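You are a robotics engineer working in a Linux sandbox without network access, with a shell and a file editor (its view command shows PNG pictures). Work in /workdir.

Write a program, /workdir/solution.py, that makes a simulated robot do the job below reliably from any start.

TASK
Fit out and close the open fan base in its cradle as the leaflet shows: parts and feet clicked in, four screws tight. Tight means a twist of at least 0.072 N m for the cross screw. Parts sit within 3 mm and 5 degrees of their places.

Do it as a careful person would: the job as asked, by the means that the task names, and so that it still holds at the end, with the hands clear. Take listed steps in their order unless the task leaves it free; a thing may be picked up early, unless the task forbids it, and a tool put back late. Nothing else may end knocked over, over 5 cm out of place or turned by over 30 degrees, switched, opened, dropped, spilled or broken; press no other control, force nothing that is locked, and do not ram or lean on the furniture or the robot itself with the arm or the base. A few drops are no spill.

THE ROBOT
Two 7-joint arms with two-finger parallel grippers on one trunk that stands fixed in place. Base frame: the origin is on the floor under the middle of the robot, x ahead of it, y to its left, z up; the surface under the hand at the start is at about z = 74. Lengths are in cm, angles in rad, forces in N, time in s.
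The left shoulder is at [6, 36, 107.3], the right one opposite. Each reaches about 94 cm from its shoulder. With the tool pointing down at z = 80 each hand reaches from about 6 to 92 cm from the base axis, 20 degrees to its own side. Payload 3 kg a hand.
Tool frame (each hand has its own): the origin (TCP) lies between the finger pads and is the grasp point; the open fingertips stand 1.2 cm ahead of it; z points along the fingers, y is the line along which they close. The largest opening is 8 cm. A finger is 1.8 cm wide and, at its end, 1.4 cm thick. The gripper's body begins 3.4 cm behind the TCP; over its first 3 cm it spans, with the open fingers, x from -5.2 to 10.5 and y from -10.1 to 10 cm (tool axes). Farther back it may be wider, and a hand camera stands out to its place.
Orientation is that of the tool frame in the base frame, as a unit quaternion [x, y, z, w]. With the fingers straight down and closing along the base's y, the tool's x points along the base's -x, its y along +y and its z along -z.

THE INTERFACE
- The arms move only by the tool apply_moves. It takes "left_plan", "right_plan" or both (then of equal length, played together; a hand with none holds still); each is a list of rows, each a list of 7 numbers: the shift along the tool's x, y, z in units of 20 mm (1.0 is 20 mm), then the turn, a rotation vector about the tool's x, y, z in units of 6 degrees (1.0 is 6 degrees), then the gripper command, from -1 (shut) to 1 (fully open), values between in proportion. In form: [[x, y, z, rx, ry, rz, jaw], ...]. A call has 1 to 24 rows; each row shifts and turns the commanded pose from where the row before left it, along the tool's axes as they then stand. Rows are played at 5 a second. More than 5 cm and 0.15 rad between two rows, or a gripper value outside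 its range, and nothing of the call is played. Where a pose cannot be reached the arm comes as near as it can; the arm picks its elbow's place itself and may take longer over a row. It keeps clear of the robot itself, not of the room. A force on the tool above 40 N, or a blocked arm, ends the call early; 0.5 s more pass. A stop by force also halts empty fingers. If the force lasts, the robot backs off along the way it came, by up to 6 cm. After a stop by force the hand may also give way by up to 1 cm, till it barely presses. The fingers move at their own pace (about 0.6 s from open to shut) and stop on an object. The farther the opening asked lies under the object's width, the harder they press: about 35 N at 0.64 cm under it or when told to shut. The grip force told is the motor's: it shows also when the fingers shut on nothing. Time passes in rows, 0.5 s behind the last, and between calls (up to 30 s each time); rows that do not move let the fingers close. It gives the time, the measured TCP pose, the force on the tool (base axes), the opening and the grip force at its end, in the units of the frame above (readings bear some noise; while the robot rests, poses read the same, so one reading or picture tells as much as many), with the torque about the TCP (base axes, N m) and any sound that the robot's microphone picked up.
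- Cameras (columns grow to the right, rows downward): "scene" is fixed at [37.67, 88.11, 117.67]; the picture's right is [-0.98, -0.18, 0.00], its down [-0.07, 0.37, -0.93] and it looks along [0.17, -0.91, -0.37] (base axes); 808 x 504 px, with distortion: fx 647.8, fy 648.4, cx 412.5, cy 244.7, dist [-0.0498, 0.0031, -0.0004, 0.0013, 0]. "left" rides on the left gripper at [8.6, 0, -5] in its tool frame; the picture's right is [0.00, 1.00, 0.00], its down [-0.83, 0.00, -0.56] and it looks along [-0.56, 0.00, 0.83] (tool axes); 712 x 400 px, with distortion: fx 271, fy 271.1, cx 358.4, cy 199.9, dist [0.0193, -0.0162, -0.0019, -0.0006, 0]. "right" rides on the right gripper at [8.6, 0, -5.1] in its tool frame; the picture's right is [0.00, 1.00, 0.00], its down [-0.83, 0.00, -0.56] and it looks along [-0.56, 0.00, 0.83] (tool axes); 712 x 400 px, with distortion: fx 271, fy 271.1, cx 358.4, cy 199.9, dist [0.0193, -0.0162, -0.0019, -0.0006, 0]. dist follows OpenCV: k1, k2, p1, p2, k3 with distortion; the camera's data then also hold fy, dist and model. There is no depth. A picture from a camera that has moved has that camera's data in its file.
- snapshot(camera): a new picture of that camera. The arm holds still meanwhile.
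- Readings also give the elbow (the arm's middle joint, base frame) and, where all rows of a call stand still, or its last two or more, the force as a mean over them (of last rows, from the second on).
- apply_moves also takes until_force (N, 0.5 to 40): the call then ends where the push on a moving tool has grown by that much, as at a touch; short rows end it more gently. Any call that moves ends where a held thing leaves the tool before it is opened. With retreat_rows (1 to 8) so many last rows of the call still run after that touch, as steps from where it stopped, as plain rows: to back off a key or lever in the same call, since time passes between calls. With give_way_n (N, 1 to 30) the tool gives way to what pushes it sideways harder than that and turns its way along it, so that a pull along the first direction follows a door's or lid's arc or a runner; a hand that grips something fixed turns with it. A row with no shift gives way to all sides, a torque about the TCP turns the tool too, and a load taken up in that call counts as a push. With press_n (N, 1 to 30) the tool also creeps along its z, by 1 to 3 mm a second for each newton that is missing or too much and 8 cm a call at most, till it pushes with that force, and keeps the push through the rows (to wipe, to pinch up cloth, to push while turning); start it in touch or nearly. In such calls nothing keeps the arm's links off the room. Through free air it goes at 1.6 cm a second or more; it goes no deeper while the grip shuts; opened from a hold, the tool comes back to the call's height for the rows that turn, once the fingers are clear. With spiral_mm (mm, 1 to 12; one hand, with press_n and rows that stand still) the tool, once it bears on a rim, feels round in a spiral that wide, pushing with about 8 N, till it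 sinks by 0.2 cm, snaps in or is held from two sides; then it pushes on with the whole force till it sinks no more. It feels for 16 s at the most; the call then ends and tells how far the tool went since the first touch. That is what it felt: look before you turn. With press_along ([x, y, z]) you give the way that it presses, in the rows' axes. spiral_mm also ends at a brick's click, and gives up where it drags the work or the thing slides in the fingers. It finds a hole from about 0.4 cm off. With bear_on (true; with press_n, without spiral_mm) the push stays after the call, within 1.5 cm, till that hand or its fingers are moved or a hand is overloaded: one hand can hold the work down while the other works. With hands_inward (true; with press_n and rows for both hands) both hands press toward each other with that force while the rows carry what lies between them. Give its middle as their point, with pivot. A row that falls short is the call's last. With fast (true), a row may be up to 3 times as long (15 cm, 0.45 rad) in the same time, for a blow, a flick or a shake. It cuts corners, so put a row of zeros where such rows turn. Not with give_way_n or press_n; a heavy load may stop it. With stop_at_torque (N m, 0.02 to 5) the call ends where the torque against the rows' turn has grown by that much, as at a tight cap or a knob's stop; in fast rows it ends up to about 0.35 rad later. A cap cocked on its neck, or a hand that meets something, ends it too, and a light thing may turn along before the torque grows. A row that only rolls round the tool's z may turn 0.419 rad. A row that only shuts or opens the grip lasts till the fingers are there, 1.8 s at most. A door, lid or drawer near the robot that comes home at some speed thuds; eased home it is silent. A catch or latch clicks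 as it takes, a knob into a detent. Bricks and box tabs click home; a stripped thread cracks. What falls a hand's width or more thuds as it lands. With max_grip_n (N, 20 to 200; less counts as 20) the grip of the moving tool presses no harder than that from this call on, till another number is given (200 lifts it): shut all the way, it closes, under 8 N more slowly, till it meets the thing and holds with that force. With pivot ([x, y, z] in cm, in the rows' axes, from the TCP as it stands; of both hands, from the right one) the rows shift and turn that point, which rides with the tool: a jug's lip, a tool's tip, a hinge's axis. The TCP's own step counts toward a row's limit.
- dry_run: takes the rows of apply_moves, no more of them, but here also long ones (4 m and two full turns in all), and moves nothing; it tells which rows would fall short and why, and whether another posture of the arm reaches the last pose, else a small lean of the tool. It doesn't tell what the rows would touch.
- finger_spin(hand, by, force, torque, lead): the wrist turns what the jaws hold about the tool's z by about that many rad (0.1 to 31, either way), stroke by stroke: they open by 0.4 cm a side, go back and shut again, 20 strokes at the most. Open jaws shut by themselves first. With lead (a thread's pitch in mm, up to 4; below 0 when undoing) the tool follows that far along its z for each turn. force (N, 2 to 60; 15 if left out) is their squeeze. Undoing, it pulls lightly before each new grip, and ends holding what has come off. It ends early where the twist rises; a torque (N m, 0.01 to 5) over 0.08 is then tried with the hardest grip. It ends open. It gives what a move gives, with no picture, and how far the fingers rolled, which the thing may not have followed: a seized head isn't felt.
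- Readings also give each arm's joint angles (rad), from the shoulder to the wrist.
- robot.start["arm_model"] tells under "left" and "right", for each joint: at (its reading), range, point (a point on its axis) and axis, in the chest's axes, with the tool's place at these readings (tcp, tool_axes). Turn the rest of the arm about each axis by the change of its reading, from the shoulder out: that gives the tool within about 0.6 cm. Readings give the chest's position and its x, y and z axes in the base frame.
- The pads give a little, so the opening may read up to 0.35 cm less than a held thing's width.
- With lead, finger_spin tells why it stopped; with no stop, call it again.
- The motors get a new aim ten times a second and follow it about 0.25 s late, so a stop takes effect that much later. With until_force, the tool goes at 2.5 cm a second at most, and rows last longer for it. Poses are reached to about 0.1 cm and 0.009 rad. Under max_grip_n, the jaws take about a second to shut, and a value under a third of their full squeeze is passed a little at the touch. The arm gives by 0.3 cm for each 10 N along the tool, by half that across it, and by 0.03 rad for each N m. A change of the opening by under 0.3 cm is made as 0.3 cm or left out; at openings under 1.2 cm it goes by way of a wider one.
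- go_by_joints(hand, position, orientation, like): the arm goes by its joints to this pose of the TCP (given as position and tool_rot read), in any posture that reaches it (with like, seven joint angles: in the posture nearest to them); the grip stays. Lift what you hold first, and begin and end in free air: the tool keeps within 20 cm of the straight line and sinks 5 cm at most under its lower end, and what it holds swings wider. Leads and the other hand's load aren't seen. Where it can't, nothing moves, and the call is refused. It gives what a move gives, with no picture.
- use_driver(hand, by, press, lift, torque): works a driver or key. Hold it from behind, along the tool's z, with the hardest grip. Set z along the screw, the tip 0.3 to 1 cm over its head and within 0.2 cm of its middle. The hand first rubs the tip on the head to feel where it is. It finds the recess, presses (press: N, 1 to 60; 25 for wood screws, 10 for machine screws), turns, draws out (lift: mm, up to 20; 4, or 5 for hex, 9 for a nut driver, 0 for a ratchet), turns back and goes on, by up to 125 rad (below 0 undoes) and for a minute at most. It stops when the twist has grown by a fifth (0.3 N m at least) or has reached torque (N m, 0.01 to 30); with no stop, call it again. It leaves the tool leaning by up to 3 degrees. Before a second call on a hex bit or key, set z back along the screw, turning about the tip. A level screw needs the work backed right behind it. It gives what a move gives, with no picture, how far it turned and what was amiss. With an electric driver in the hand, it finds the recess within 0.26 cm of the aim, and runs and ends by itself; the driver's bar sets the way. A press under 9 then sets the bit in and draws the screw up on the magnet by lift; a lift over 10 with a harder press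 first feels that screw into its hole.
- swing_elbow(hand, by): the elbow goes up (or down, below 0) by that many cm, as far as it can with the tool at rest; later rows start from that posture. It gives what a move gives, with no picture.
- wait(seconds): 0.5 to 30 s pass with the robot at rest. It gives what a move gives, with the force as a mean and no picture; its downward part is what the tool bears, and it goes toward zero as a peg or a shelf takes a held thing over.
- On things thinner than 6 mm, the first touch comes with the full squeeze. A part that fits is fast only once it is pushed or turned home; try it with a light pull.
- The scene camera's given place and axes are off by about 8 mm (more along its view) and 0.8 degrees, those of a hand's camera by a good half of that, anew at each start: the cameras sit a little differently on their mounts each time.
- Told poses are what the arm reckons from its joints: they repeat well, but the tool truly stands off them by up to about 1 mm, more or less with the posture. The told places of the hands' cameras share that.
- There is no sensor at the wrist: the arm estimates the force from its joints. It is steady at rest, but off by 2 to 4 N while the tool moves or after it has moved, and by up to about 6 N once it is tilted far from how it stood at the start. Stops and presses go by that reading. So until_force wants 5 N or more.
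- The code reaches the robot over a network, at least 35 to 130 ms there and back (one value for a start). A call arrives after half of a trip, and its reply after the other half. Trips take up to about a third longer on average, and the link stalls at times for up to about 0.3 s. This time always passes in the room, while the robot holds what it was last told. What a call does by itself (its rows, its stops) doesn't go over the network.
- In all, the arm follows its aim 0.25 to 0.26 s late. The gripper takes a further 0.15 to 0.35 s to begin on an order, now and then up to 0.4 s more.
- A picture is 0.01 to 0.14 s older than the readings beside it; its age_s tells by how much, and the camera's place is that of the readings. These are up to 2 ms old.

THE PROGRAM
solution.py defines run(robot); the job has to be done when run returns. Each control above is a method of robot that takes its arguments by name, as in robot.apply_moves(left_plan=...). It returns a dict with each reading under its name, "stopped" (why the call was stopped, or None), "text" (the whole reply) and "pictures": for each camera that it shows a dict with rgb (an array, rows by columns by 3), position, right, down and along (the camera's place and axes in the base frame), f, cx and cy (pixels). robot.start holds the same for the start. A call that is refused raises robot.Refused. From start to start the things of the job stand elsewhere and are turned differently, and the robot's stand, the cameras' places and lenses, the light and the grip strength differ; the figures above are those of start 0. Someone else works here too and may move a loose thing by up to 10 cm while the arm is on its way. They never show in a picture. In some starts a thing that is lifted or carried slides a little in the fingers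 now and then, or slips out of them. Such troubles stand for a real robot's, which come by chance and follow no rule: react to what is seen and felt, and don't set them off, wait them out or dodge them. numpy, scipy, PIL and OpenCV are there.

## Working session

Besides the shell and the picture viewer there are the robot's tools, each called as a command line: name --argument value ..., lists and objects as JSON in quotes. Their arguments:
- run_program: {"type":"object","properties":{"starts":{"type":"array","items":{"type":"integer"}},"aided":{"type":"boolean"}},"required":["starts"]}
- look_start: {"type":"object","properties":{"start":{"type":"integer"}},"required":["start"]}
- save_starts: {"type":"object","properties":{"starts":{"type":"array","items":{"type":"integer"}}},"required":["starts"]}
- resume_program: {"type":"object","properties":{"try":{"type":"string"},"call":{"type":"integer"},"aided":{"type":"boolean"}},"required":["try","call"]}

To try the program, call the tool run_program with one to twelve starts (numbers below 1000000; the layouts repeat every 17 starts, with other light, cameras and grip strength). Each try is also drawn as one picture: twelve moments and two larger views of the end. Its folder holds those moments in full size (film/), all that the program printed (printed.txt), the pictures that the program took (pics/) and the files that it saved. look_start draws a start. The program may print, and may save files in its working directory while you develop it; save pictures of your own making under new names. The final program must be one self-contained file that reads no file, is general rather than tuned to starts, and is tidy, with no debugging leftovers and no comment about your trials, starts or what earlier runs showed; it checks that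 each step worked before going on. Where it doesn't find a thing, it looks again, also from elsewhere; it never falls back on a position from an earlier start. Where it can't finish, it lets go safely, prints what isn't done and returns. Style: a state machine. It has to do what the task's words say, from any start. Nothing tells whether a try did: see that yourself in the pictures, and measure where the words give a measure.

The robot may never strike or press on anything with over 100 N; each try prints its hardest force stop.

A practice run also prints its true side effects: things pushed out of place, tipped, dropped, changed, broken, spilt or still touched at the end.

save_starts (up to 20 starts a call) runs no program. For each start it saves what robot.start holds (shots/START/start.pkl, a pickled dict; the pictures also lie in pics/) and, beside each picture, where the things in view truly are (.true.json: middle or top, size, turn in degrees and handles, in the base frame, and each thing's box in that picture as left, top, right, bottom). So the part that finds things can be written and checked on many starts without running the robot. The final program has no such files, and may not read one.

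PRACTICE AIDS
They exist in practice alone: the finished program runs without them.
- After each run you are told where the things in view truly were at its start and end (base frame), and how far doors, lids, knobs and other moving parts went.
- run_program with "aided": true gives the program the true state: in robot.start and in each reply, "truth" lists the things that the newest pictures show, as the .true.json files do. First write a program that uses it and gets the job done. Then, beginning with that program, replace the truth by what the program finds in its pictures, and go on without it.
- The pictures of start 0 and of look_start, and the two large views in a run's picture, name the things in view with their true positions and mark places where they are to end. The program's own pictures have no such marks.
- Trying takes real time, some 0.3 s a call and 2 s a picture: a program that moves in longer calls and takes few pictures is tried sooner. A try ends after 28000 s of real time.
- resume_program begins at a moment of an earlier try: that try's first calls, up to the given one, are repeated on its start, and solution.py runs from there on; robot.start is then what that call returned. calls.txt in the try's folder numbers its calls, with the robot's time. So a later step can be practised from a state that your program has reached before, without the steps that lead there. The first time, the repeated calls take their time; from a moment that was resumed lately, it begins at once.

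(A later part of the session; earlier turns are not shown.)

```bash
cd /workdir; cat dev/src/30_arm.py
```

```text
# ---------------------------------------------------------------------------------- moving

def hand_rot(angles):
    """The tool's axes for (yaw, pitch, roll). All zero: fingers down, camera toward the robot.

    A positive pitch lowers the camera's side of the hand.
    """
    turn = Rotation.from_euler('ZXY', np.asarray(angles, float)[..., [0, 2, 1]] * [1, 1, -1], degrees=True)
    return turn.as_matrix() * [-1, 1, -1]


def hand_angles(R, near_yaw):
    a = Rotation.from_matrix(R * [-1, 1, -1]).as_euler('ZXY', degrees=True)[..., [0, 2, 1]] * [1, -1, 1]
    a[..., 0] = near_yaw + wrap(a[..., 0] - near_yaw)
    return a


def finger_points(width):
    """Points on the fingers' outside, in the tool frame."""
    across = span(-0.9, 0.9, 0.6)
    one = np.vstack([lattice(across, span(0, 1.45, 0.5), [1.2]), lattice([-0.9, 0.9], [0, 1.5], [0.4, -0.6]),
                     lattice([-1, 0, 1], [2.1], [-1.6]), lattice([-1, 0, 1], [2.7], [-2.8])]) + [0, width / 2, 0]
    return np.vstack([one, one * [1, -1, 1]])


PADS = np.array([0, 0, 0.3])                                       # the middle between the pads
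STROKE = 264                                                       # how far the wrist turns a screw at one go
HAND_POINTS = np.vstack([
    lattice([-1.8, 0, 1.8], span(-10.1, 10.1, 1.5), [-3.4]),       # palm
    lattice([-3.2, 3.2], span(-10.1, 10.1, 3), [-8]),
    lattice([-3.4, -5.3], [-2, 0, 2], [-4.4]),                     # box behind the palm
    lattice([4, 6.5], [-2.3, 0, 2.3], [-5]),                       # camera on its bracket
    lattice([8.5, 10.5], [-2.3, 0, 2.3], [-3.5]),
    lattice([11.8], [-2.3, 2.3], [-5.6]),
    ring(4.6, -12, 8), ring(6, -18, 8), ring(6, -26, 8)])          # wrist


class Ground:
    """Heights of all that stands on the bench, on a grid round the cradle."""
    CELL = 0.1
    CORNER = np.array([-45.0, -75.0])
    SIZE = (950, 1350)
    MARGINS = (0.1, 0.5, 1.2)

    def __init__(self, cradle, closed=False, solids=()):
        self.to_cradle = cradle.inv()
        heights = np.full(self.SIZE, TABLE, np.float32)
        x = self.CORNER[0] + self.CELL * np.arange(self.SIZE[0])[:, None]
        y = self.CORNER[1] + self.CELL * np.arange(self.SIZE[1])[None, :]
        for edge, low, high in LEAFLETS:
            heights += np.clip((x - edge) * 1.5, 0, 28) * ((low < y) & (y < high))
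        self.paint(heights, FIXTURES + ([PLATE_EDGE + PLATE_TOP * UP] if closed else HOLLOW))
        solids = sorted(map(self.to_cradle, solids), key=lambda points: points[:, 2].max())
        heights = np.maximum(heights, self.paint(np.zeros_like(heights), solids))
        sizes = [2 * round(m / self.CELL) + 1 for m in self.MARGINS]
        self.maps = [cv2.dilate(heights, cv2.getStructuringElement(cv2.MORPH_ELLIPSE, (n, n))) for n in sizes]

    def paint(self, heights, solids):
        for points in solids:
            hull = cv2.convexHull(np.round((points[:, 1::-1] - self.CORNER[::-1]) / self.CELL).astype(np.int32))
            cv2.fillConvexPoly(heights, hull, float(points[:, 2].max()))
        return heights

    def gap(self, points, margin=0):
        """How high the points are above what is under them, widened by one of the MARGINS."""
        cell = np.round((self.to_cradle(points)[..., :2] - self.CORNER) / self.CELL).astype(int)
        cell = np.clip(cell, 0, np.array(self.SIZE) - 1)
        return points[..., 2] - self.maps[margin][cell[..., 0], cell[..., 1]]

    def clearance(self, points, pos, R, margin):
        return self.gap(points @ np.swapaxes(R, -1, -2) + pos[..., None, :], margin).min(-1)

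    def room(self, pos, angles, width, margin=0):
        """Free height under a hand; its body is given a wider berth than its fingers."""
        R = hand_rot(angles)
        return np.minimum(self.clearance(finger_points(width), pos, R, margin),
                          self.clearance(HAND_POINTS, pos, R, min(margin + 1, 2)) - 0.2)


class Arm:
    """One arm. It keeps the commanded pose, since the robot takes steps from that."""
    UPPER, FORE, WRIST, FLANGE = 32.66, 39.28, 8.8, 20.7
    REACH = 71.0

    def __init__(self, robot, side):
        self.robot, self.side = robot, side
        self.sign = 1 if side == 'left' else -1
        model = robot.start['arm_model'][side]
        self.shoulder = np.add(robot.start['chest position'], model['point'][0])
        self.twist_range = np.sort(self.sign * np.degrees(model['range'][6]))
        self.rest, self.other_rest = lattice([38], [50 * self.sign, -50 * self.sign], [108])
        self.reply = robot.start
        self.angles = np.zeros(3)
        self.jaw = 8.0
        self.parked = False
        self.heard = ''                        # the sounds since it last went to touch something
        self.idle_twists = [0.0]               # what the upright hand has read while it turned nothing
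        self.cradle = None                     # the cradle's place as this arm reckons it
        self.pick = None                       # its last grasp
        self.load = None                       # the thing in the hand, with its pose in the tool frame
        self.mount = Pose()                    # how the camera sits off its told place
        self.gain = np.ones(3, np.float32)     # the camera's colour balance
        self.skew = robot.start['pictures'][side]['position'] - self.tool(CAMERA.p)
        self.sync()

    def read(self, name):
        return np.array(self.reply[f'{self.side}_{name}'], float)

    @property
    def tool(self):
        return Pose(self.read('position'), Rotation.from_quat(self.read('tool_rot')).as_matrix())

    @property
    def width(self):
        return float(self.read('width'))

    def sync(self):
        self.pos, self.angles = self.tool.p, hand_angles(self.tool.R, self.angles[0])

    def posture(self, pos, angles):
        """Spare reach (cm), spare turn of the last joint, wrist bend and wrist centre."""
        R = hand_rot(angles)
        z = R[..., 2]
        flange = pos - self.FLANGE * z
        forearm = unit((flange - self.shoulder) * [1, 1, 0])
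        for _ in range(3):
            back = -unit(forearm - z * dot(forearm, z)[..., None])
            wrist = flange + self.WRIST * back
            line = wrist - self.shoulder
            length = np.linalg.norm(line, axis=-1)
            cosine = (length ** 2 + self.FORE ** 2 - self.UPPER ** 2) / (2 * length * self.FORE)
            slope = np.arcsin(line[..., 2] / length) - np.arccos(np.clip(cosine, -1, 1)) - 0.212
            forearm = unit(line * [1, 1, 0]) * np.cos(slope)[..., None] + UP * np.sin(slope)[..., None]
        rough = np.asarray(angles)[..., 0] - heading(line)
        twist = rough + wrap(np.degrees(np.arctan2(dot(back, R[..., 1]), dot(back, R[..., 0]))) - rough)
        spare = np.minimum(twist - self.twist_range[0], self.twist_range[1] - twist)
        bend = np.degrees(np.arccos(np.clip(dot(forearm, z), -1, 1)))
        downward = dot(unit(np.cross(forearm, z)), unit(np.cross(UP, forearm))) > -0.45
        return np.minimum(self.REACH - length, length - 24), spare, np.where(downward, bend, -bend), wrist

    def reaches(self, pos, angles, spare_turn=8):
        reach, turn, bend, wrist = self.posture(pos, angles)
        clear = np.minimum(apart(pos, self.other_rest), apart(wrist, self.other_rest)) > 28
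        return (reach > 0) & (turn > spare_turn) & (bend > 10) & (wrist[..., 2] > TABLE + 11) & clear

    def unwound(self, pos, angles):
        """The same orientation, with the yaw counted so that the last joint can take it."""
        middle = heading(pos - self.shoulder) + self.twist_range.mean()
        angles = np.array(angles, float)
        angles[..., 0] = middle + wrap(angles[..., 0] - middle)
        return angles

    def placing(self, tip):
        """The pose of the hand that brings the lower tip of its load to a pose."""
        tool = tip @ (self.load.pose @ Pose(self.load.shape.tip)).inv()
        return tool.p, self.unwound(tool.p, hand_angles(tool.R, 0))

    @property
    def tip(self):
        return self.tool(self.load.pose(self.load.shape.tip))

    def tip_is_at(self, height):
        self.load.pose = self.load.pose.moved(self.tool.R[2] * (height - self.tip[2]))

    @property
    def lean(self):
        return lean_of(self.load.pose)

    def play(self, rows, **options):
        """Plays rows of (shift in cm, turn in degrees, opening in cm). True if none was cut short."""
        rows = np.array(rows, float) / [2, 2, 2, 6, 6, 6, 4] - [0, 0, 0, 0, 0, 0, 1]
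        for first in range(0, len(rows), 24):
            plan = {self.side + '_plan': rows[first:first + 24].tolist()}
            self.reply = self.robot.apply_moves(**plan, **options)
            self.heard += ''.join(line for line in self.reply['text'].splitlines() if 'heard' in line)
            if 'press_n' not in options and self.tool.tilt > 168:
                self.idle_twists.append(self.read('moment')[2])
            if self.load and ('left the tool' in (self.reply['stopped'] or '') or self.width < 0.25):
                self.sync()
                raise Slip(f'the {self.load.shape.name} slipped from the fingers')
            if self.reply['stopped'] or 'out of reach' in self.reply['text']:
                return False
        return True

    def rows(self, path, step=4.5):
        """Rows that lead through the poses (position, angles) of a path."""
        rows, last = [], np.r_[self.pos, self.angles]
        for pos, angles in path:
            goal = np.r_[pos, angles]
            count = max(np.linalg.norm(goal[:3] - last[:3]) / step, np.linalg.norm(goal[3:] - last[3:]) / 8, 1)
            poses = np.linspace(last, goal, int(np.ceil(count)) + 1)
            R = hand_rot(poses[:, 3:])
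            shifts = np.einsum('nij,ni->nj', R[:-1], np.diff(poses[:, :3], axis=0))
            turns = Rotation.from_matrix(R[:-1].transpose(0, 2, 1) @ R[1:]).as_rotvec(degrees=True)
            rows += [[*shift, *turn, self.jaw] for shift, turn in zip(shifts, turns)]
            last = goal
        return rows

    def follow(self, path, step=4.5, opening=0.0):
        """Goes along a path, or back again if stopped. The fingers take a new opening between its first and last leg."""
        rows = self.rows(path, step)
        if opening and opening != self.jaw:
            first, last = len(self.rows(path[:1], step)), len(self.rows(path[:-1], step))
            rows[last:last] = [[0] * 7] * (first + 6 - last)
            rows[first:] = [row[:6] + [opening] for row in rows[first:]]
            self.jaw = opening
        if not self.play(rows):
            why, way = self.reply['stopped'] or 'out of reach', [(self.pos, self.angles), *path]
            self.sync()
            done = np.argmin([np.linalg.norm(np.r_[pos - self.pos, (angles - self.angles) / 3]) for pos, angles in way])
            self.play(self.rows(way[:max(done, 1)][::-1], step))
            self.sync()
            raise Trouble(f'the {self.side} arm stopped: {why}')
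        self.pos, self.angles = (np.array(v, float) for v in path[-1])

    def go(self, pos, angles=None, step=4.5):
        self.follow([(pos, self.angles if angles is None else angles)], step)

    def rise(self, height, step=4.5):
        """Goes straight up, and takes up the commanded pose anew if pressing has shifted it."""
        self.go(self.pos + height * UP, step=step)
        off = Rotation.from_matrix(self.tool.R.T @ hand_rot(self.angles)).magnitude()
        if np.linalg.norm(self.tool.p - self.pos) > 0.2 or off > 0.012:
            self.sync()

    def settle(self, pos, angles):
        """Goes to a pose nearby, and mends what the arm misses it by."""
        for _ in range(4):
            self.go(pos, angles, step=1.0)
            off = Rotation.from_matrix(self.tool.R.T @ hand_rot(angles)).magnitude()
            if np.linalg.norm(self.tool.p - pos) < 0.05 and off < 0.004:
                return
            self.sync()

    def touch(self, depth, force=6):
        """Goes down till it meets something, by some depth at most. True if it did."""
        goal, self.heard = self.pos - depth * UP, ''
        self.play(self.rows([(goal, self.angles)], step=0.15), until_force=force)
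        self.pos = goal
        if self.reply['stopped']:
            self.sync()
        return bool(self.reply['stopped'])

    def press(self, force, count, turn=(0, 0, 0), **options):
        """Presses straight down through some rows that may turn the tool."""
        self.play([[0, 0, 0, *turn, self.jaw]] * count, press_n=force, press_along=(-self.tool.R[2]).tolist(), **options)
        self.sync()

    @property
    def clicked(self):
        return 'snap' in self.heard or 'click' in self.heard

    def push_home(self):
        """Presses the load into its seat and eases off again."""
        for force in (26, 30):
            self.press(force, 8)
            if self.clicked:
                break
        self.press(3, 4)

    def roll(self, turn):
        """Turns the upright hand about its own axis, clockwise as seen from above. True if it got there."""
        steps = np.diff(span(0, turn, 22.1))
        self.angles = self.angles - [turn / 2, 0, 0]
        if not len(steps) or self.play([[0, 0, 0, 0, 0, step, self.jaw] for step in steps]):
            self.angles = self.angles - [turn / 2, 0, 0]
            return True
        self.sync()
        return False

    def stroke(self, yaw):
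        """From a yaw on, turns the screw between the fingertips by one stroke. True if they kept hold of it."""
        if not self.roll(self.angles[0] - yaw):
            return False
        self.grip(0.0)
        held = 0.65 < self.width < 1.0 and self.roll(STROKE)
        self.grip(1.8)
        return held

    def grip(self, *openings):
        """Takes the fingers through some openings, one after the other."""
        self.jaw = openings[-1]
        self.play([[0, 0, 0, 0, 0, 0, opening] for opening in (*openings, self.jaw)])

    def release(self):
        """Opens the hand a little and lifts it clear. What pops out of its seat at that is pushed home again."""
        spare = 1.2 if self.load.shape is DRIVER else 0.6
        self.load, self.heard = None, ''
        self.grip(max(self.width + spare, 1.4))
        self.rise(3.2, step=1.0)
        if 'pop' in self.heard:
            self.grip(0.0)
            self.touch(3.2)
            self.push_home()
            self.rise(3.2, step=1.0)

    def raise_elbow(self):
        with contextlib.suppress(self.robot.Refused):
            self.reply = self.robot.swing_elbow(hand=self.side, by=30)
            self.sync()

    def route(self, ground, pos, angles, opening, via=()):
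        """A path to a pose that arches over what is in the way and stays within reach.

        A load is kept low, but for the screwdriver, which may droop and catch.
        """
        corners = np.array([self.pos, *via, pos], float)
        droops = self.load and self.load.shape is DRIVER
        if self.load:
            corners[:, 2] = self.pos[2] if droops else corners[:, 2].min()
        lengths = np.r_[0, np.cumsum(np.linalg.norm(np.diff(corners, axis=0), axis=1) + 1e-6)]
        turn = np.subtract(angles, self.angles)
        t = np.linspace(0, 1, int(max(lengths[-1] / (2.5 if self.load else 4), np.linalg.norm(turn) / 7.5)) + 2)
        points = np.column_stack([np.interp(t * lengths[-1], lengths, c) for c in corners.T])
        points[[0, -1]] = self.pos, pos
        turns = self.angles + t[:, None] * turn
        inner = np.minimum(t, 1 - t)
        if abs(turn[0]) > 40:
            turns[:, 1:] *= np.clip(1 - inner / 0.35, 0, 1)[:, None]
        berth = np.clip(0.25 * lengths[-1] + 0.04 * np.abs(turn).sum(), 0.3, 4 if droops else 1.6)
        for _ in range(3):
            needed = np.pad(points[:, 2] + berth - self.headroom(ground, points, turns, opening), 1, mode='edge')
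            points[:, 2] = np.max([points[:, 2], needed[:-2], needed[1:-1], needed[2:]], axis=0)
            short = np.maximum(0, -self.posture(points, turns)[0]) * (inner > 0) * (apart(points, self.shoulder) > 50)
            points -= unit((points - self.shoulder) * [1, 1, 0]) * short[:, None]
        return list(zip(points, turns)) + [(pos, angles)]

    def headroom(self, ground, pos, angles, opening):
        free = np.min([ground.room(pos, angles, width, 2) for width in span(self.width, opening or self.width, 3)], axis=0)
        if self.load:
            free = np.minimum(free, ground.clearance(self.load.pose(self.load.shape.points), pos, hand_rot(angles), 2))
        return free

    def shoot(self):
        return View(self.robot.snapshot(camera=self.side)['pictures'][self.side], self)
```

```bash
cd /workdir; cat dev/src/26_find.py dev/src/24_fit.py
```

```text
# Scores of a sighting: beyond doubt even from afar, good enough from close by, worth a closer look.
SURE, SEEN, MAYBE = 0.56, 0.42, 0.2


class Thing:
    """A loose thing: its shape, where it was last seen, and how sure that sighting was."""

    def __init__(self, shape, pose, score=1.0):
        self.shape, self.pose, self.score = shape, pose, score

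    @property
    def solids(self):
        return [self.pose(piece) for piece in self.shape.pieces]

    def covers(self, point, margin):
        hulls = (cv2.convexHull(np.float32(solid[:, :2])) for solid in self.solids)
        return any(cv2.pointPolygonTest(hull, tuple(point[:2]), True) > -margin for hull in hulls)


def likeliest(things):
    return max(things, key=lambda thing: thing.score)


def judge(shape, views, pose):
    """The shape at a pose, scored by its outline and, if it is small, by its colour.

    The rim of the open base has the plate's outline, but no bridge in it.
    """
    inside = pose(0.6 * shape.points[::3])
    shown = [view.shows(inside) for view in views]
    colour = sum(sample(v.tint(shape.colour), v.project(inside)) @ s for v, s in zip(views, shown)) / (np.sum(shown) + 1)
    doubt = 0.4 * shape.small * ramp(colour, 0.45, 0.15)
    heights = pose(shape.corners)[:, 2]
    if shape is PLATE and heights.max() > HOLDER_TOP:
        doubt = max(0.6 * ramp(rate(BRIDGE, views, pose)[0], 0.35, 0.15), heights.min() < TABLE - 0.6)
    return Thing(shape, pose, rate(shape, views, pose)[0] * (1 - doubt))


def evidence(thing, views):
    """How long a stretch of outline speaks for a sighting, in pixels."""
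    outlines = [(view, *thing.shape.outline(view, thing.pose)) for view in views]
    return (thing.score - MAYBE) * sum(weights @ view.shows(points) for view, points, _, weights in outlines)


def best_fit(shape, views, poses, shifts, blur, doubts, tries):
    """Tries each pose at each shift, and refines the likeliest."""
    rated = [(rate(shape, views, pose, shifts, blur), pose) for pose in poses]
    rated.sort(key=lambda guess: -guess[0].max())
    return likeliest(judge(shape, views, refine(shape, views, pose.moved(shifts[scores.argmax()]), doubts))
                     for scores, pose in rated[:tries] if scores.max() >= 0.6 * rated[0][0].max() - 0.01)


def locate(shape, views, ground, near, radius, turns, others=(), tries=8):
    """The likeliest way in which the shape lies on the ground near a point, where no other thing is."""
    blur = 1.0 if radius < 1.2 else 2.0
    step = (1.2 + blur) / max(view.scale(near) for view in views)
    spots = near + lattice(*[span(-radius, radius, step)] * 2, [0])
    for other in others:
        spots = spots[(apart(spots, other.pose.p) > 0.7 * other.shape.width) | (apart(spots, near) < step)]
    spots[:, 2] -= ground.gap(spots)
    middle = np.median(spots, axis=0)
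    poses = [Pose(middle - UP * (shape.corners @ R[2]).min(), R) for R in turns]
    return best_fit(shape, views, poses, spots - middle, blur, (0.5, 0.5, 0.08, 2, 2, 15), tries)


def locate_leaning(shape, views, near):
    """The shape in any attitude, about where the pictures agree on its colour."""
    shifts = lattice(*[span(-3, 3, 0.25)] * 3)
    colour = sum(sample(blurred(v.tint(shape.cue), 0.6 * v.scale(near)), v.project(near + shifts)) for v in views)
    poses = [Pose(near + shifts[colour.argmax()], R) for R in ANY_TURN]
    shifts = shifts[np.argsort(-colour)[:400]] - shifts[colour.argmax()]
    return best_fit(shape, views, poses, shifts, 3.0, (0.5, 0.5, 0.5, 15, 15, 15), 24)


def locate_askew(views, ground, near):
    """The plate however it may have come to rest round a point, also across the rim or against the cradle."""
    underside = np.vstack([PLATE_EDGE[::2] * share for share in (1, 0.8, 0.6, 0.3)]) + PLATE.tip
    tilts = Rotation.from_rotvec(lattice(*[span(-45, 45, 7.5)] * 2, [0]), degrees=True).as_matrix()
    poses = []
    for turns in (tilts @ rot('Z', yaw) for yaw in YAWS):
        for spot in at_height(near, 0) + lattice(*[span(-12, 12, 1.5)] * 2, [0]):
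            heights = -ground.clearance(underside, spot, turns, 0)
            poses.append(Pose(at_height(spot, heights.min()), turns[heights.argmin()]))
    shifts = lattice(*[span(-0.6, 0.6, 0.4)] * 2, [0])

    def merit(pose):
        return rate(PLATE, views, pose, shifts, 5.0).max() * np.mean([view.sees(pose(PLATE_EDGE)) for view in views])
    poses = [refine(PLATE, views, pose @ Pose.level(0, 0, yaw), (1, 1, 1, 8, 8, 8), reaches=np.geomspace(16, 1.5, 13))
             for pose in sorted(poses, key=merit)[-60:] for yaw in (0, 180)]
    return max((judge(PLATE, views, pose) for pose in poses), key=lambda thing: evidence(thing, views))


def identify(shape, views, ground, near, others):
    """locate for close pictures, with an ever wider search while there is doubt.

    A part that has tumbled has much the same outline on several faces; its marks tell which is up.
    """
    best = locate(shape, views, ground, near, 0.7 + 0.1 * shape.width, shape.turns, others)
    enough = SEEN + 0.05 if shape in (SCREW, FOOT) else 0.62
    if best.score < enough:
        best = likeliest([best, locate(shape, views, ground, near, 3.0, shape.turns, others)])
    if best.score < enough and shape is PLATE:
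        best = likeliest([best, locate_askew(views, ground, near)])
    if best.score < enough and not shape.small:
        poses = [best.pose.moved(turn=np.radians(turn)) for turn in lattice(*[span(-24, 24, 6)] * 2, [-6, 0, 6])]
        shifts = lattice(*[span(-2, 2, 0.4)] * 2, span(-2.4, 2.4, 0.6))
        tilted = best_fit(shape, views, poses, shifts, 3.0, (0.5, 0.5, 0.5, 8, 8, 8), 12)
        best = best if ground.gap(tilted.pose.p) < -1.5 else likeliest([best, tilted])
    if best.score < enough and shape in PARTS:
        tumbled = likeliest([locate(shape, views, ground, near, 3.0, ON_A_SIDE, others),
                             locate_leaning(shape, views, near)])
        taken = ground.gap(tumbled.pose.p) < 0 or any(other.covers(tumbled.pose.p, 0) for other in others)
        tumbled.score -= 0.06 + 0.2 * taken
        best = likeliest([best, tumbled])
        size, turns = np.ptp(shape.corners, axis=0), Rotation.create_group('O').as_matrix()
        poses = [best.pose @ Pose(R=R) for R in turns if np.allclose(abs(R) @ size, size, 0.15)]
        twins = [judge(shape, views, refine(shape, views, pose, (0.2, 0.2, 0.2, 3, 3, 3))) for pose in poses]
        best.pose = max(twins, key=lambda twin: evidence(twin, views) * (1 + 0.05 * twin.pose.R[2, 2])).pose
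    return best


def recheck(shape, views, pose, doubts):
    """The shape near a pose where it is expected; doubts in cm and degrees."""
    shifts = lattice(*(span(-2 * d, 2 * d, 0.1) if d > 0.05 else [0] for d in doubts[:3]))
    start = pose.moved(shifts[rate(shape, views, pose, shifts, 1.0).argmax()])
    pose = refine(shape, views, start, doubts, pose, reaches=(3, 2, 2, 1.5))
    return Thing(shape, pose, rate(shape, views, pose)[0])


def follow_load(load, hold, view, height_known=False):
    """How a thing, taken with some hold, sits in the fingers now. A slide is believed only where it fits clearly better."""
    frame = Pose(view.tool.p, rot('Z', heading(view.tool.R[:, 1]) - 90))
    shape, views = load.shape, [view.in_frame(frame)]
    hand = views[0].tool
    rolls = {SCREW: span(-20, 20, 4), PLATE: [0]}.get(shape, span(-5, 5, 5))
    wobble = 0.2 + max(rolls) / 8
    last, first = hand @ load.pose, hand @ hold
    first = first.moved(height_known * UP * (last(shape.tip) - first(shape.tip)))
    last, first = (recheck(shape, views, pose, (0.08, 0.08, 0.01, wobble, 0.3, 0.3)) for pose in (last, first))
    stayed = likeliest([last, first])
    shifts = lattice(span(-0.9, 0.9, 0.1), [0], [0] if height_known else span(-0.8, 0.8, 0.1))
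    pads = Pose(hand(0.8 * UP))
    guesses = []
    for turn in lattice(span(-12, 12, 4 if shape.small else 2), rolls):
        pose = pads @ Pose(R=rot('YX', *turn)) @ pads.inv() @ first.pose
        scores = rate(shape, views, pose, shifts, 1.0)
        guesses.append((scores.max() - np.abs(turn).sum() / 500, pose.moved(shifts[scores.argmax()])))
    poses = [refine(shape, views, pose, (0.3, 0.05, 0.01 if height_known else 0.3, wobble, 4, 0.3), reaches=(3, 2, 2, 1.5))
             for _, pose in sorted(guesses, key=lambda guess: -guess[0])[:3]]
    slid_to = likeliest(Thing(shape, pose, rate(shape, views, pose)[0]) for pose in poses)
    best = slid_to if slid_to.score > max(stayed.score + 0.07, 0.38) else stayed
    return Thing(shape, hand.inv() @ best.pose, best.score)


def lean_of(hold):
    """The pitch of the hand at which a thing that it holds in some pose stands upright."""
    return np.degrees(np.arctan2(-hold.R[0, 2], -hold.R[2, 2]))


def follow_driver(load, view):
    """Like follow_load. The screwdriver may have swung far; the longest stretch of matching outline tells where to."""
    views, lean = [view.in_frame(view.tool)], lean_of(load.pose)

    def merit(thing):
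        moved = np.linalg.norm(thing.pose.inv()(PADS) - load.pose.inv()(PADS))
        return evidence(thing, views) - 1.5 * abs(lean_of(thing.pose) - lean) - 20 * moved

    def swung(pose, pitch, roll, step, blur):
        pose = Pose(PADS, rot('YXY', pitch, roll, -lean_of(pose))) @ Pose(-PADS) @ pose
        shifts = lattice(span(-0.7, 0.7, step), [0], span(-0.7, 0.7, step))
        scores = rate(DRIVER, views, pose, shifts, blur)
        return Thing(DRIVER, pose.moved(shifts[scores.argmax()]), (1 + blur / 5) * scores.max())

    def best_of(guesses, count, *poses):
        poses = [*poses, *(guess.pose for guess in sorted(guesses, key=merit)[-count:])]
        poses = [refine(DRIVER, views, pose, (0.2, 0.1, 0.2, 2, 2, 2), reaches=(3, 3, 2, 2, 1.5)) for pose in poses]
        return max((Thing(DRIVER, pose, rate(DRIVER, views, pose)[0]) for pose in poses), key=merit)
    best = best_of([swung(load.pose, *turn, 0.15, 2.0) for turn in lattice(span(-100, 100, 2.5), [-5, 0, 5])], 8, load.pose)
    best = best_of([swung(best.pose, lean_of(best.pose) + turn, 0, 0.1, 1.0) for turn in span(-4, 4, 0.5)], 4, best.pose)
    end_on = lean < -30 and abs(lean_of(best.pose) - lean) < 25
    return Thing(DRIVER, load.pose, best.score) if end_on else best


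class Survey:
    """Several pictures of the bench, searched together for loose things up to some height."""
    CELL = 0.3

    def __init__(self, views, cradle, ground, lost, ceiling):
        self.views, self.lost, self.ceiling = views, lost, ceiling
        xs, ys = np.arange(-26, 25.3, self.CELL), np.arange(-40, 34, self.CELL)
        self.grid = cradle(lattice(xs, ys, [0])).reshape(len(xs), len(ys), 3)
        self.grid[..., 2] -= ground.gap(self.grid)
        self.layers = []
        for view in views:
            view.ground = ground
        for points in (self.grid + 0.4 * UP, self.grid + 1.2 * UP, self.grid + 2.4 * UP):
            weights = np.array([v.shows(points) * (25 / np.linalg.norm(points - v.camera.p, axis=-1)) ** 3 for v in views])
            self.layers.append(([np.float32(v.project(points)) for v in views], weights / (weights.sum(0) + 0.1)))

    def near_loss(self, points):
        return self.lost is not None and apart(points, self.lost) < 12

    def peaks(self, shape):
        """The places that look like the shape in all pictures, the likeliest first."""
        heat = np.max([sum(np.sqrt(np.maximum(sample(view.tint(shape.cue), p), 0)) * w
                           for view, p, w in zip(self.views, *layer)) ** 2 for layer in self.layers], axis=0)
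        heat *= (self.grid[..., 2] < (TABLE if shape is PLATE else self.ceiling) + 0.1) | self.near_loss(self.grid)
        sigma = 0.25 * shape.width / self.CELL
        heat = blurred(np.float32(heat), sigma) - 0.8 * blurred(np.float32(heat), 4 * sigma)
        top = (heat == cv2.dilate(heat, np.ones((7, 7), np.uint8))) & (heat > 0.12)
        return self.grid[top][np.argsort(-heat[top] * (1 + self.near_loss(self.grid[top])))]

    def find(self, shape, count, ground, others, decoys):
        """Candidates for some things of a shape besides the other things, the likeliest first.

        Decoys are places known to look like the shape.
        """
        def suspicion(point):
            return sum(apart(point, decoy) < 0.5 + shape.width / 3 for decoy in decoys)
        peaks = [p for p in self.peaks(shape) if not any(thing.covers(p, 0.3) for thing in others)]
        order = np.argsort([rank + 8 * suspicion(peak) for rank, peak in enumerate(peaks)])
        found = []
        for rank in order[:count + (16 if shape is SCREW else 10)]:
            if sum(thing.score > SURE for thing in found) >= count:
                break
            views = [v for v in self.views if v.shows(peaks[rank] + ring(0.3, 0.8, 4)).all()]
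            views.sort(key=lambda v: np.linalg.norm(v.camera.p - peaks[rank]))
            if views and not any(thing.score > SURE and thing.covers(peaks[rank], 0.5) for thing in found):
                thing = locate(shape, views[:5], ground, peaks[rank], 0.6 + 0.12 * shape.width, shape.turns, tries=4)
                if shape not in (SCREW, FOOT):
                    thing.score = max(thing.score, 0.3 + thing.score / 3 - rank / 40)
                thing.score -= 0.08 * suspicion(thing.pose.p)
                found += [thing] if thing.score > MAYBE else []
        found.sort(key=lambda thing: -thing.score - 0.1 * self.near_loss(thing.pose.p))
        return [thing for i, thing in enumerate(found)
                if not any(other.covers(thing.pose.p, 0.3 if other.shape.small else 0.8) for other in found[:i] + others)]


def agreement(view, pixels, normals, blur):
    """From -1 to 1, how well the picture has edges with these normals at these pixels."""
    x, y = normals.T
    return dot(sample(view.grain(blur), pixels), np.c_[x * x - y * y, 2 * x * y])


def rate(shape, views, pose, shifts=np.zeros((1, 3)), blur=0.0):
    """How well the pictures show the shape at a pose, for each of some shifts of it."""
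    total, weight = np.zeros(len(shifts)), 10.0
    for view in views:
        points, normals, weights = shape.outline(view, pose)
        weights = weights * view.shows(points)
        pixels = view.project(points) + (view.project(pose.p + shifts) - view.project(pose.p))[:, None]
        total += agreement(view, pixels, normals, blur) @ weights
        weight += weights.sum()
    return total / weight


def edge_offsets(view, pixels, normals, reach):
    """How far along each normal the strongest edge lies, in pixels, and how clear it is."""
    steps = span(-reach - 1, reach + 1, 0.5)
    slopes = [sample(s, pixels[:, None] + normals[:, None] * steps[:, None]) for s in view.slopes]
    strength = np.sum((slopes[0] * normals[:, :1, None] + slopes[1] * normals[:, 1:, None]) ** 2, axis=-1)
    left, middle, right = strength[:, :-2], strength[:, 1:-1], strength[:, 2:]
    merit = np.sqrt(middle) * (middle > left) * (middle >= right) * np.exp(-1.5 * (steps[1:-1] / reach) ** 2)
    best = np.arange(len(pixels)), merit.argmax(1)
    fine = (left - right)[best] / (2 * np.minimum((left - 2 * middle + right)[best], -1e-12))
    clear = middle[best] / (middle[best] + view.noise) * (merit[best] > 0)
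    return steps[1:-1][best[1]] + np.clip(fine, -1, 1) * (steps[1] - steps[0]), clear


def refine(shape, views, pose, doubts, prior=None, reaches=(4, 4, 3, 2, 2, 1.5)):
    """Draws the shape's outline onto the pictures' edges. Doubts say how far it may leave the prior pose."""
    prior, doubts = prior or pose, np.array(doubts, float) * np.r_[1, 1, 1, np.radians([1, 1, 1])]
    for reach in reaches:
        rows, gaps, trust = [], [], []
        for view in views:
            points, normals, weights = shape.outline(view, pose)
            pixels = view.project(points)
            offsets, clear = edge_offsets(view, pixels, normals, reach)
            pull = np.column_stack([dot(view.project(points + e) - pixels, normals) for e in np.eye(3) / 100]) * 100
            rows.append(np.c_[pull, np.cross(points - pose.p, pull)])
            gaps.append(offsets)
            trust.append(weights * clear * view.shows(points) / 5)
        rows, gaps, trust = map(np.concatenate, (rows, gaps, trust))
        back = np.r_[prior.p - pose.p, Rotation.from_matrix(prior.R @ pose.R.T).as_rotvec()]
        step = np.zeros(6)
        for scale in (reach, reach / 2, reach / 3):
            w = trust / (1 + ((gaps - rows @ step) / scale) ** 2)
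            step = np.linalg.solve(rows.T @ (rows * w[:, None]) + np.diag(doubts ** -2),
                                   rows.T @ (w * gaps) + back / doubts ** 2)
        pose = pose.moved(step[:3], step[3:])
    return pose
```

```bash
cd /workdir; cat dev/src/42_grasp.py dev/src/40_plan.py dev/src/12_models.py
```

```text
# How a thing is taken: its widths in the fingers along its x and y, the line on it that the pads
# should cover, the lowest that the fingers should reach on it, the hand's yaws against it, and the
# tilts at which it comes to rest when it is let go at up to some tilt.
Grip = collections.namedtuple('Grip', 'widths line floor spins rests')
ANY_SPIN, SQUARE = np.arange(0, 360, 15), np.arange(0, 360, 90)
LEVEL, CUBE = {1: 0, 180: 180}, {28: 0, 150: 90, 180: 180}
GRIPS = {CAPACITOR: Grip((1.92, 3.72), lattice([0], [0], span(-0.2, 0.6, 0.1)), 0.14, SQUARE, CUBE),
         SWITCH: Grip((2.94, 3.33), lattice([0], [0], span(-0.2, 1.0, 0.1)), 0.08, SQUARE, CUBE),
         TERMINAL: Grip((3.52, 1.93), lattice([0], [0], span(-0.2, 0.9, 0.1)), 0.15, SQUARE, CUBE),
         PLATE: Grip((2.8, 3.17), lattice([0], [0.45], span(0.2, 1.2, 0.1)), 0.2, [0, 180], LEVEL),
         FOOT: Grip((1.65, 1.65), lattice([0], [0], span(-0.4, 0.7, 0.1)), -0.3, ANY_SPIN,
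                    {1: 0, 44: 32, 114: 95, 150: 130, 180: 180}),
         SCREW: Grip((0.78, 0.78), lattice([0], [0], span(0.3, 0.75, 0.05)), 0.15, ANY_SPIN, {7: 0, 150: 80, 180: 180}),
         DRIVER: Grip((3.2, 3.2), lattice([0], [0], [6.3]), -10, ANY_SPIN, LEVEL)}
PAD_POINTS = lattice(span(-0.8, 0.8, 0.1), [0], span(0.3, 1.3, 0.05))

# A grasp. Hold is the thing's pose in the hand; spin and lean are the hand's yaw and pitch against the thing.
Pick = collections.namedtuple('Pick', 'cost arm pos angles width opening hold spin lean')
# A grasp and where it leads: the spot, the thing's turn there, and the hand's pose.
Move = collections.namedtuple('Move', 'cost pick spot turn pos angles')


def cramp(free):
    """The cost of having only so much free height."""
    return np.where(free < 0.08, np.inf, 5 * np.maximum(0, 0.3 - free))


def pose_cost(arm, ground, pos, angles, opening):
    """How awkward hand poses are; infinite where the arm falls short or the hand has no room."""
    cost = np.full(len(pos), np.inf)
    fine = arm.reaches(pos, angles) & arm.reaches(pos + 3 * UP, angles)
    pos, angles = pos[fine], angles[fine]
    if fine.any():
        tight, near, wide = (ground.room(pos, angles, opening, margin) for margin in range(3))
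        reach, turn, bend, _ = arm.posture(pos, angles)
        cost[fine] = (cramp(tight) + 1.5 * (near < 0.08) + 0.6 * (wide < 0.08)
                      + ramp(reach, 2, 0) + ramp(turn, 25, 8) + ramp(bend, 25, 10) + 2 * ramp(bend, 105, 150)
                      + np.abs(angles[:, 1]) / 25 + np.abs(angles[:, 2]) / 6)
    return cost


def plan_picks(arm, ground, thing, upright):
    """The best grasp for each way of setting the hand against the thing, the cheapest first."""
    grip = GRIPS[thing.shape]
    middle = grip.line.mean(0)
    picks = []
    for lean in range(-180, 180, 3):
        R = thing.pose.R @ hand_rot(lattice(grip.spins, [lean], [0]))
        usable = np.flatnonzero((R[:, 2, 2] < -0.55) & (R[:, 2, 0] > -0.45) & (np.abs(R[:, 2, 1]) < 0.45))
        if not len(usable):
            continue
        axis = hand_rot([0, lean, 0])[2]
        line = PAD_POINTS[:, None] + (grip.line - middle)[:, 2:] * axis
        cover = ramp(np.minimum(0.875 - np.abs(line[..., 0]), 0.925 - np.abs(line[..., 2] - 0.275)), 0, 0.5).mean(1)
        lowest = middle[2] + (finger_points(0)[finger_points(0)[:, 2] > 0] @ axis).min() - PAD_POINTS @ axis
        merit = (5 * (1 - cover) + 12 * upright * np.maximum(0, grip.floor - lowest)
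                 + 0.3 * np.abs(PAD_POINTS).sum(1) + np.where(cover < 0.25, np.inf, 0))
        pads, merit = PAD_POINTS[merit < np.inf], merit[merit < np.inf]
        for i in usable:
            pos = thing.pose(middle) - pads @ R[i].T
            angles = arm.unwound(pos[0], hand_angles(R[i], 0))
            if not arm.reaches(pos[len(pos) // 2], angles):
                continue
            width = grip.widths[int(grip.spins[i] % 180 == 0)]
            outer = 2 * np.abs(thing.shape.corners @ thing.pose.R.T @ R[i, :, 1]).max() * thing.shape.small
            for spare, extra in ((1.2, 0), (0.6, 1.2)):
                opening = max(width, outer - 0.3) + spare
                fingers = finger_points(opening)
                fingers = fingers[np.abs(fingers[:, 0]) > 0.8]
                grazes = ground.clearance(fingers[fingers[:, 2] > 1] * [1.2, 1, 1], pos, R[i], 0) < 0.08
                k = np.argmin(merit + grazes + cramp(ground.clearance(fingers, pos, R[i], 0)))
                cost = merit[k] + grazes[k] + pose_cost(arm, ground, pos[[k]], angles[None], opening)[0]
                if cost < np.inf:
                    cost += extra + abs(angles[0] - arm.angles[0]) / 300 + arm.parked
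                    hold = Pose(pos[k], R[i]).inv() @ thing.pose
                    picks.append(Pick(cost, arm, pos[k], angles, width, opening, hold, grip.spins[i], lean))
    return sorted(picks, key=lambda pick: pick.cost)


def plan_scoops(arm, ground, thing):
    """Rough grasps from above for a thing that lies awkwardly; they only serve to move it."""
    corners = thing.pose(thing.shape.corners)
    options = lattice(span(0, 350, 10), [0, -8, 8, -15, 15, -30], [0, -12, 12], [0, -0.7, 0.7], [0, -0.2, 0.2])
    R = hand_rot(options[:, :3])
    local = corners @ R
    widths = np.ptp(local[..., 1], axis=1)
    middles = (local.min(1) + local.max(1)) / 2 + np.c_[options[:, 3:], np.full(len(R), -0.4)]
    picks = []
    for opening in np.arange(1.5, 6.1, 0.5):
        fits = np.flatnonzero((opening > widths + 0.5) & (opening < widths + 1.5))
        if not len(fits):
            continue
        pos = np.einsum('nij,nj->ni', R[fits], middles[fits])
        angles = arm.unwound(pos, options[fits, :3])
        raised = np.maximum(0, 0.12 - ground.room(pos, angles, opening))
        pos[:, 2] += raised
        cost = (4 + pose_cost(arm, ground, pos, angles, opening) + 6 * raised + 3 * widths[fits] - 2 * opening
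                + 2 * np.abs(options[fits, 3:]).sum(1) + arm.parked)
        cost[raised > 0.38 + 0.4 * np.ptp(corners[:, 2])] = np.inf
        k = cost.argmin()
        if cost[k] < np.inf:
            hold = Pose(pos[k], R[fits[k]]).inv() @ thing.pose
            picks.append(Pick(cost[k], arm, pos[k], angles[k], widths[fits[k]], opening, hold, 0, None))
    return picks


def plan_move(picks, ground, shape, spots, yaws=ANY_SPIN, most_lean=None):
    """The cheapest way to bring a thing's lower tip to one of the spots, or None.

    With most_lean it has to arrive upright; without, it is turned as far toward upright as may be.
    """
    best, tried = None, set()
    bounds, rests = np.array(list(GRIPS[shape].rests.items())).T
    for pick in sorted(picks, key=lambda pick: pick.cost):
        way = pick.arm, pick.lean, GRIPS[shape].spins is ANY_SPIN or pick.spin
        if way in tried or (most_lean and abs(pick.lean) > most_lean) or (best and pick.cost > best.cost):
            continue
        tried.add(way)
        if pick.lean is None:
            pitches = pick.angles[1:2]
        else:
            pitches = [pick.lean] if most_lean else np.r_[span(-50, 24, 6), np.clip(pick.lean, -50, 24)]
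        options = lattice(range(len(spots)), np.add(yaws, pick.spin), pitches, [0])
        index, R = options[:, 0].astype(int), hand_rot(options[:, 1:])
        pos = spots[index] - R @ pick.hold(shape.tip)
        pos[:, 2] = spots[index, 2] - (R[:, 2] @ pick.hold(shape.corners).T).min(1)
        angles = pick.arm.unwound(pos, options[:, 1:])
        tops = R @ pick.hold.R[:, 2]
        tilt = np.degrees(np.arccos(np.clip(tops[:, 2], -1, 1)))
        rest = rests[np.searchsorted(bounds, tilt)]
        cost = (pick.cost + pose_cost(pick.arm, ground, pos, angles, pick.width + 0.6) + index / 20
                + np.abs(angles[:, 0] - pick.angles[0]) / 300 + rest / 6 + np.abs(tilt - rest) / 15
                + abs(pick.lean or 0) / 60 + 3 * (rest > 0) * tops[:, 0])
        k = cost.argmin()
        if cost[k] < (best.cost if best else np.inf):
            best = Move(cost[k], pick, spots[index[k]], R[k] @ pick.hold.R, pos[k], angles[k])
    return best


def free_spots(cradle, ground, thing):
    """Places on the bench with room all round, the handiest first."""
    spots = cradle(lattice(np.arange(-21, 22, 3), np.arange(-33, 27, 3), [TABLE]))
    around = np.vstack([ring(radius, 0, 24) for radius in span(0, thing.shape.radius + 4, 1.5)])
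    crowding = np.mean(ground.gap(spots[:, None] + around, 2) < -0.05, axis=1)
    cost = 60 * crowding + apart(spots, thing.pose.p) / 25 + np.abs(spots[:, 1]) / 25 + np.maximum(spots[:, 0] - 43, 0) / 5
    return spots[np.argsort(cost)[:10]]


def plan_swivel(arm, cradle, ground, things, lean, bad_spots):
    """A spot and a yaw at which a wall stops the screwdriver's tip while the hand turns to another pitch."""
    options = []
    for rank, (x, y, toward) in enumerate(WALL_SPOTS):
        spot = cradle([x, y, TABLE])
        crowding = sum(thing.covers(spot, margin) for thing in things for margin in (1.3, 1.8, 2.5))
        crowding += sum(apart(spot, bad) < 1 for bad in bad_spots) / 2
        for aside in (0, -12, 12):
            yaw = cradle.yaw + toward + aside + 180 * (lean < arm.lean)
            angles = arm.unwound(spot, lattice([yaw], span(arm.lean, lean, 15), [0]))
            cost = pose_cost(arm, ground, np.tile(spot + 19 * UP, (len(angles), 1)), angles, arm.width).mean()
            cost += rank / 12 + abs(aside) / 8 + 4 * crowding + abs(angles[0, 0] - arm.angles[0]) / 300
            options.append((cost, spot, angles[0, 0]))
    return min(options, key=lambda option: option[0])[1:]

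# ---------------------------------------------------------------------------------- planning

# Camera stations round the cradle: x, y, height above the bench, the hand's yaw and pitch.
TOURS = {'left': [(-22, 13, 27, 0, -15), (-12, 1, 22, 0, 0), (1, 2, 27, 55, -8),
                  (0, 13, 22, -90, -10), (16, 9, 23, -180, -25), (4, 0, 20, -180, -30)],
         'right': [(-22, -17, 27, 0, -15), (-12, -6, 22, 0, 0), (3, -14, 27, -65, -12),
                   (0, -17, 22, 90, -10), (16, -11, 23, 180, -25), (4, -4, 20, 180, -30)]}

# Where a thing stands in close looks: degrees right and down in the picture, and its distance.
CLOSE_LOOKS = np.array([(0, -23, 12), (30, 2, 14), (-30, 2, 14)], float)


def within_reach(arm, pos, angles):
    """The position, drawn toward the shoulder as far as need be."""
    for _ in range(3):
        pos = pos - unit((pos - arm.shoulder) * [1, 1, 0]) * max(0, -arm.posture(pos, angles)[0])
    return pos


def station(arm, frame, x, y, height, yaw, pitch):
    angles = np.array([frame.yaw + yaw, pitch, 0])
    return within_reach(arm, frame([x, y, TABLE + height]) - hand_rot(angles) @ CAMERA.p, angles), angles


def sight_line(angles, right, down):
    """The direction in which the camera sees what stands so many degrees off the picture's middle."""
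    return hand_rot(angles) @ CAMERA.R @ unit(np.r_[np.tan(np.radians([right, down])), 1])


def plan_looks(arm, ground, point, zoom, avoid_yaws):
    """Hand poses for close looks at a point from several sides: (cost, arm, positions, angles)."""
    angles = lattice(span(-240, 240, 15), [0, -15, -30], [0])
    rays = np.stack([sight_line(angles, right, down) for right, down, _ in CLOSE_LOOKS], axis=1)
    pos = point - rays * CLOSE_LOOKS[:, 2:] * zoom - hand_rot(angles)[:, None] @ CAMERA.p
    cost = np.abs(angles[:, 0] - arm.angles[0]) / 120 - angles[:, 1] / 30 + 1.5 * arm.parked
    for i in range(len(CLOSE_LOOKS)):
        for _ in range(3):
            back = np.maximum(0, 1 - ground.room(pos[:, i], angles, 8, 2)) / -rays[:, i, 2]
            pos[:, i] -= rays[:, i] * back[:, None]
            cost += back / 3
        sight = point - rays[:, i, None] * span(2, 10, 0.5)[:, None]
        cost += 3 * (ground.gap(sight - UP, 1).min(1) < 0)
        cost[~arm.reaches(pos[:, i], angles) | (ground.room(pos[:, i], angles, 8, 2) < 0.5)] = np.inf
    for yaw in avoid_yaws:
        cost += 6 * (np.abs(wrap(angles[:, 0] - yaw)) < 80)
    best = cost.argmin()
    return cost[best], arm, pos[best], angles[best]



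def detour(cradle, start, goal):
    """Corners of a way that keeps a load beside the cradle for as long as it can."""
    start, goal = cradle.inv()([start, goal])
    corners = lattice([-13, 13], [-18, 18, start[1], goal[1]], [start[2]])
    ways = [[]] + [[a] for a in corners] + [[a, b] for a in corners for b in corners]

    def cost(way):
        legs = np.linspace([start, *way], [*way, goal], 40)
        over = np.all(np.abs(legs[..., :2]) < (9.5, 15), axis=-1).mean(0)
        return apart(legs[0], legs[-1]) @ (1 + 3 * over) + 2 * len(way)
    return [cradle(corner) for corner in min(ways, key=cost)]


def box(x, y, z, centre=(0, 0, 0), round_by=0.0):
    """The corners of a box of the given size, or points on its rounded corners."""
    corner = unit(lattice(*[[0, 1, 2.4]] * 3)[1:]) * round_by + np.array([x, y, z]) / 2 - round_by
    return np.unique((corner[:, None] * lattice(*[[-1, 1]] * 3)).reshape(-1, 3).round(6), axis=0) + centre


def lathe(*profile, at=(0, 0, 0), count=24):
    """A convex turned piece with a profile of (radius, z)."""
    return np.vstack([ring(radius, z, count) for radius, z in profile]) + at


def disc(radius, at, count=12):
    return lathe((radius, 0), (radius, 0.003), at=at, count=count)


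class Shape:
    """A thing as convex pieces, cut up into short edges. Its z points up when it is in its place.

    Marks are flat pieces on its top that hide nothing. Turns are the ways in which it may lie, as
    angles about z, x and y. The cue is the look by which it is first noticed.
    """

    def __init__(self, name, cue, pieces, marks=(), turns=(), step=0.25):
        self.name, self.cue, self.pieces = name, cue, pieces
        self.colour = 'grey' if cue in ('black', 'glossy', 'glint') else cue
        self.turns = [rot('ZXY', *angles) for angles in turns]
        hulls = [ConvexHull(points) for points in [*pieces, *marks]]
        self.planes = [np.unique(hull.equations.round(4), axis=0) for hull in hulls[:len(pieces)]]
        self.corners = np.vstack(pieces)
        self.radius = np.linalg.norm(self.corners, axis=1).max()
        self.small = self.radius < 5
        self.width = np.ptp(self.corners[:, 0])
        self.tip = self.corners[:, 2].min() * UP
        rows = []
        for number, hull in enumerate(hulls):
            normals = hull.equations[:, :3]
            for face, k in np.argwhere(hull.neighbors > np.arange(len(normals))[:, None]):
                other = hull.neighbors[face, k]
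                a, b = hull.points[np.delete(hull.simplices[face], k)]
                count = int(np.linalg.norm(b - a) / step + 0.9)
                if normals[face] @ normals[other] < 0.9999:
                    rows += [(a + (b - a) * (i + 0.5) / count, (b - a) / count, normals[face], normals[other])
                             for i in range(count)]
            if number < len(pieces):
                self.first_mark = len(rows)
        self.points, self.edges, *self.faces = np.array(rows).transpose(1, 0, 2)

    def outline(self, view, pose):
        """The edges that a view shows: their points, their normals in the picture, their weights."""
        rays = pose.inv()(view.camera.p) - self.points
        one, other = (dot(rays, normals) > 0 for normals in self.faces)
        weights = (one ^ other) + 0.5 * (one & other & (dot(*self.faces) < 0.75))
        weights[self.first_mark:] *= ramp(unit(rays[self.first_mark:])[:, 2], 0.2, 0.6)
        shown = np.flatnonzero(weights)
        for planes in self.planes:
            height = self.points[shown] @ planes[:, :3].T + planes[:, 3] + 0.004
            climb = rays[shown] @ planes[:, :3].T + 1e-12
            enter = np.where(climb < 0, -height / climb, 0).max(1, initial=0)
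            shown = shown[enter > np.where(climb > 0, -height / climb, 1).min(1)]
        points = pose(self.points[shown])
        along = view.project(points + self.edges[shown] @ pose.R.T) - view.project(points)
        return points, unit(along[:, ::-1] * [1, -1]), weights[shown] * np.linalg.norm(along, axis=1)


YAWS = np.arange(0, 360, 12)
ON_A_SIDE = [rot('ZXY', yaw, *side) for yaw in YAWS for side in ((90, 0), (0, 90), (180, 0))]
ANY_TURN = [rot('ZXZ', yaw, tilt, spin) for tilt in range(9, 180, 18) for spin in range(0, 180, 18)
            for yaw in span(0, 360, 18 / np.sin(np.radians(tilt)))[1:]]
CAPACITOR = Shape('capacitor', 'yellow',
                  [box(1.96, 3.72, 1.76, round_by=0.42)] + [box(0.3, 0.7, 0.06, (x, -2.22, 0)) for x in (-0.4, 0.4)],
                  turns=lattice(YAWS, [0], [0]))
SWITCH = Shape('switch', 'glossy', [box(2.92, 3.3, 2.0)],
               [disc(0.28, at) for at in lattice([-1, 1], [-1.2, 1.2], [1.11])]
               + [disc(0.7, (0, 0, 1.15), 6) @ rot('Z', 30), disc(0.3, (0, 0, 1.15))],
               turns=lattice(YAWS[:15], [0], [0]))
TERMINAL = Shape('terminal block', 'brown',
                 [box(3.57, 1.97, 1.76)] + [box(0.06, 1.97, 0.2, (x, 0, 0.98)) for x in (-0.6, 0.6)],
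                 [disc(0.24, at) for at in lattice([-1.2, 0, 1.2], [-0.5, 0.5], [0.96])],
                 turns=lattice(YAWS[:15], [0], [0]))
PARTS = CAPACITOR, SWITCH, TERMINAL
FOOT = Shape('foot', 'black', [lathe((0.9, -0.7), (0.76, 0.7)), lathe((0.2, -0.7), (0.2, -1.0), (0.1, -1.15), count=12)],
             turns=[(0, 0, 0), (0, 180, 0), *lattice(YAWS[::2], [32, 95, 128, 143], [0])], step=0.2)
SCREW = Shape('screw', 'glint',
              [lathe((0.42, 0.3), (0.42, 0.68), (0.35, 0.78)), lathe((0.22, 0.3), (0.22, -0.8), count=12)],
              [disc(0.29, (0, 0, 0.78), 16)], turns=[(0, 0, 0), (0, 180, 0), *lattice(YAWS, [80], [0])], step=0.12)
SCREW_HEAD = Shape('screw head', 'glint', SCREW.pieces[:1], [disc(0.29, (0, 0, 0.78), 16)], step=0.12)
PLATE = Shape('plate', 'pale', [np.vstack([PLATE_EDGE, PLATE_EDGE - 0.1 * UP]), box(2.8, 3.2, 1.2, (0, 0.45, 0.6))],
              [disc(0.28, at) for at in PLATE_HOLES], turns=lattice(np.arange(0, 360, 4), [0], [0]), step=0.5)
BRIDGE = Shape('bridge', 'pale', PLATE.pieces[1:], [disc(0.28, at) for at in FOOT_HOLES])
DRIVER = Shape('screwdriver', 'red',
               [lathe((0.7, 9.2), (1.15, 8.9), (1.5, 8.3), (1.62, 7.4)),
                lathe((1.62, 7.4), (1.58, 4.3), (1.45, 2.8), (1.22, 1.2)),
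                lathe((1.22, 1.2), (1.3, -0.4), (1.15, -0.9), (0.85, -1.2)),
                lathe((0.27, -1.2), (0.27, -9.8), count=12), lathe((0.27, -9.8), (0.27, -10.6), (0.06, -11.2), count=12)],
               turns=lattice(np.arange(0, 360, 4), [90], [0]), step=0.4)
BIT = Shape('bit', 'black', DRIVER.pieces[-1:], step=0.12)
BIT_POINT = 0.55                                             # how far beyond its outline the bit bears
```

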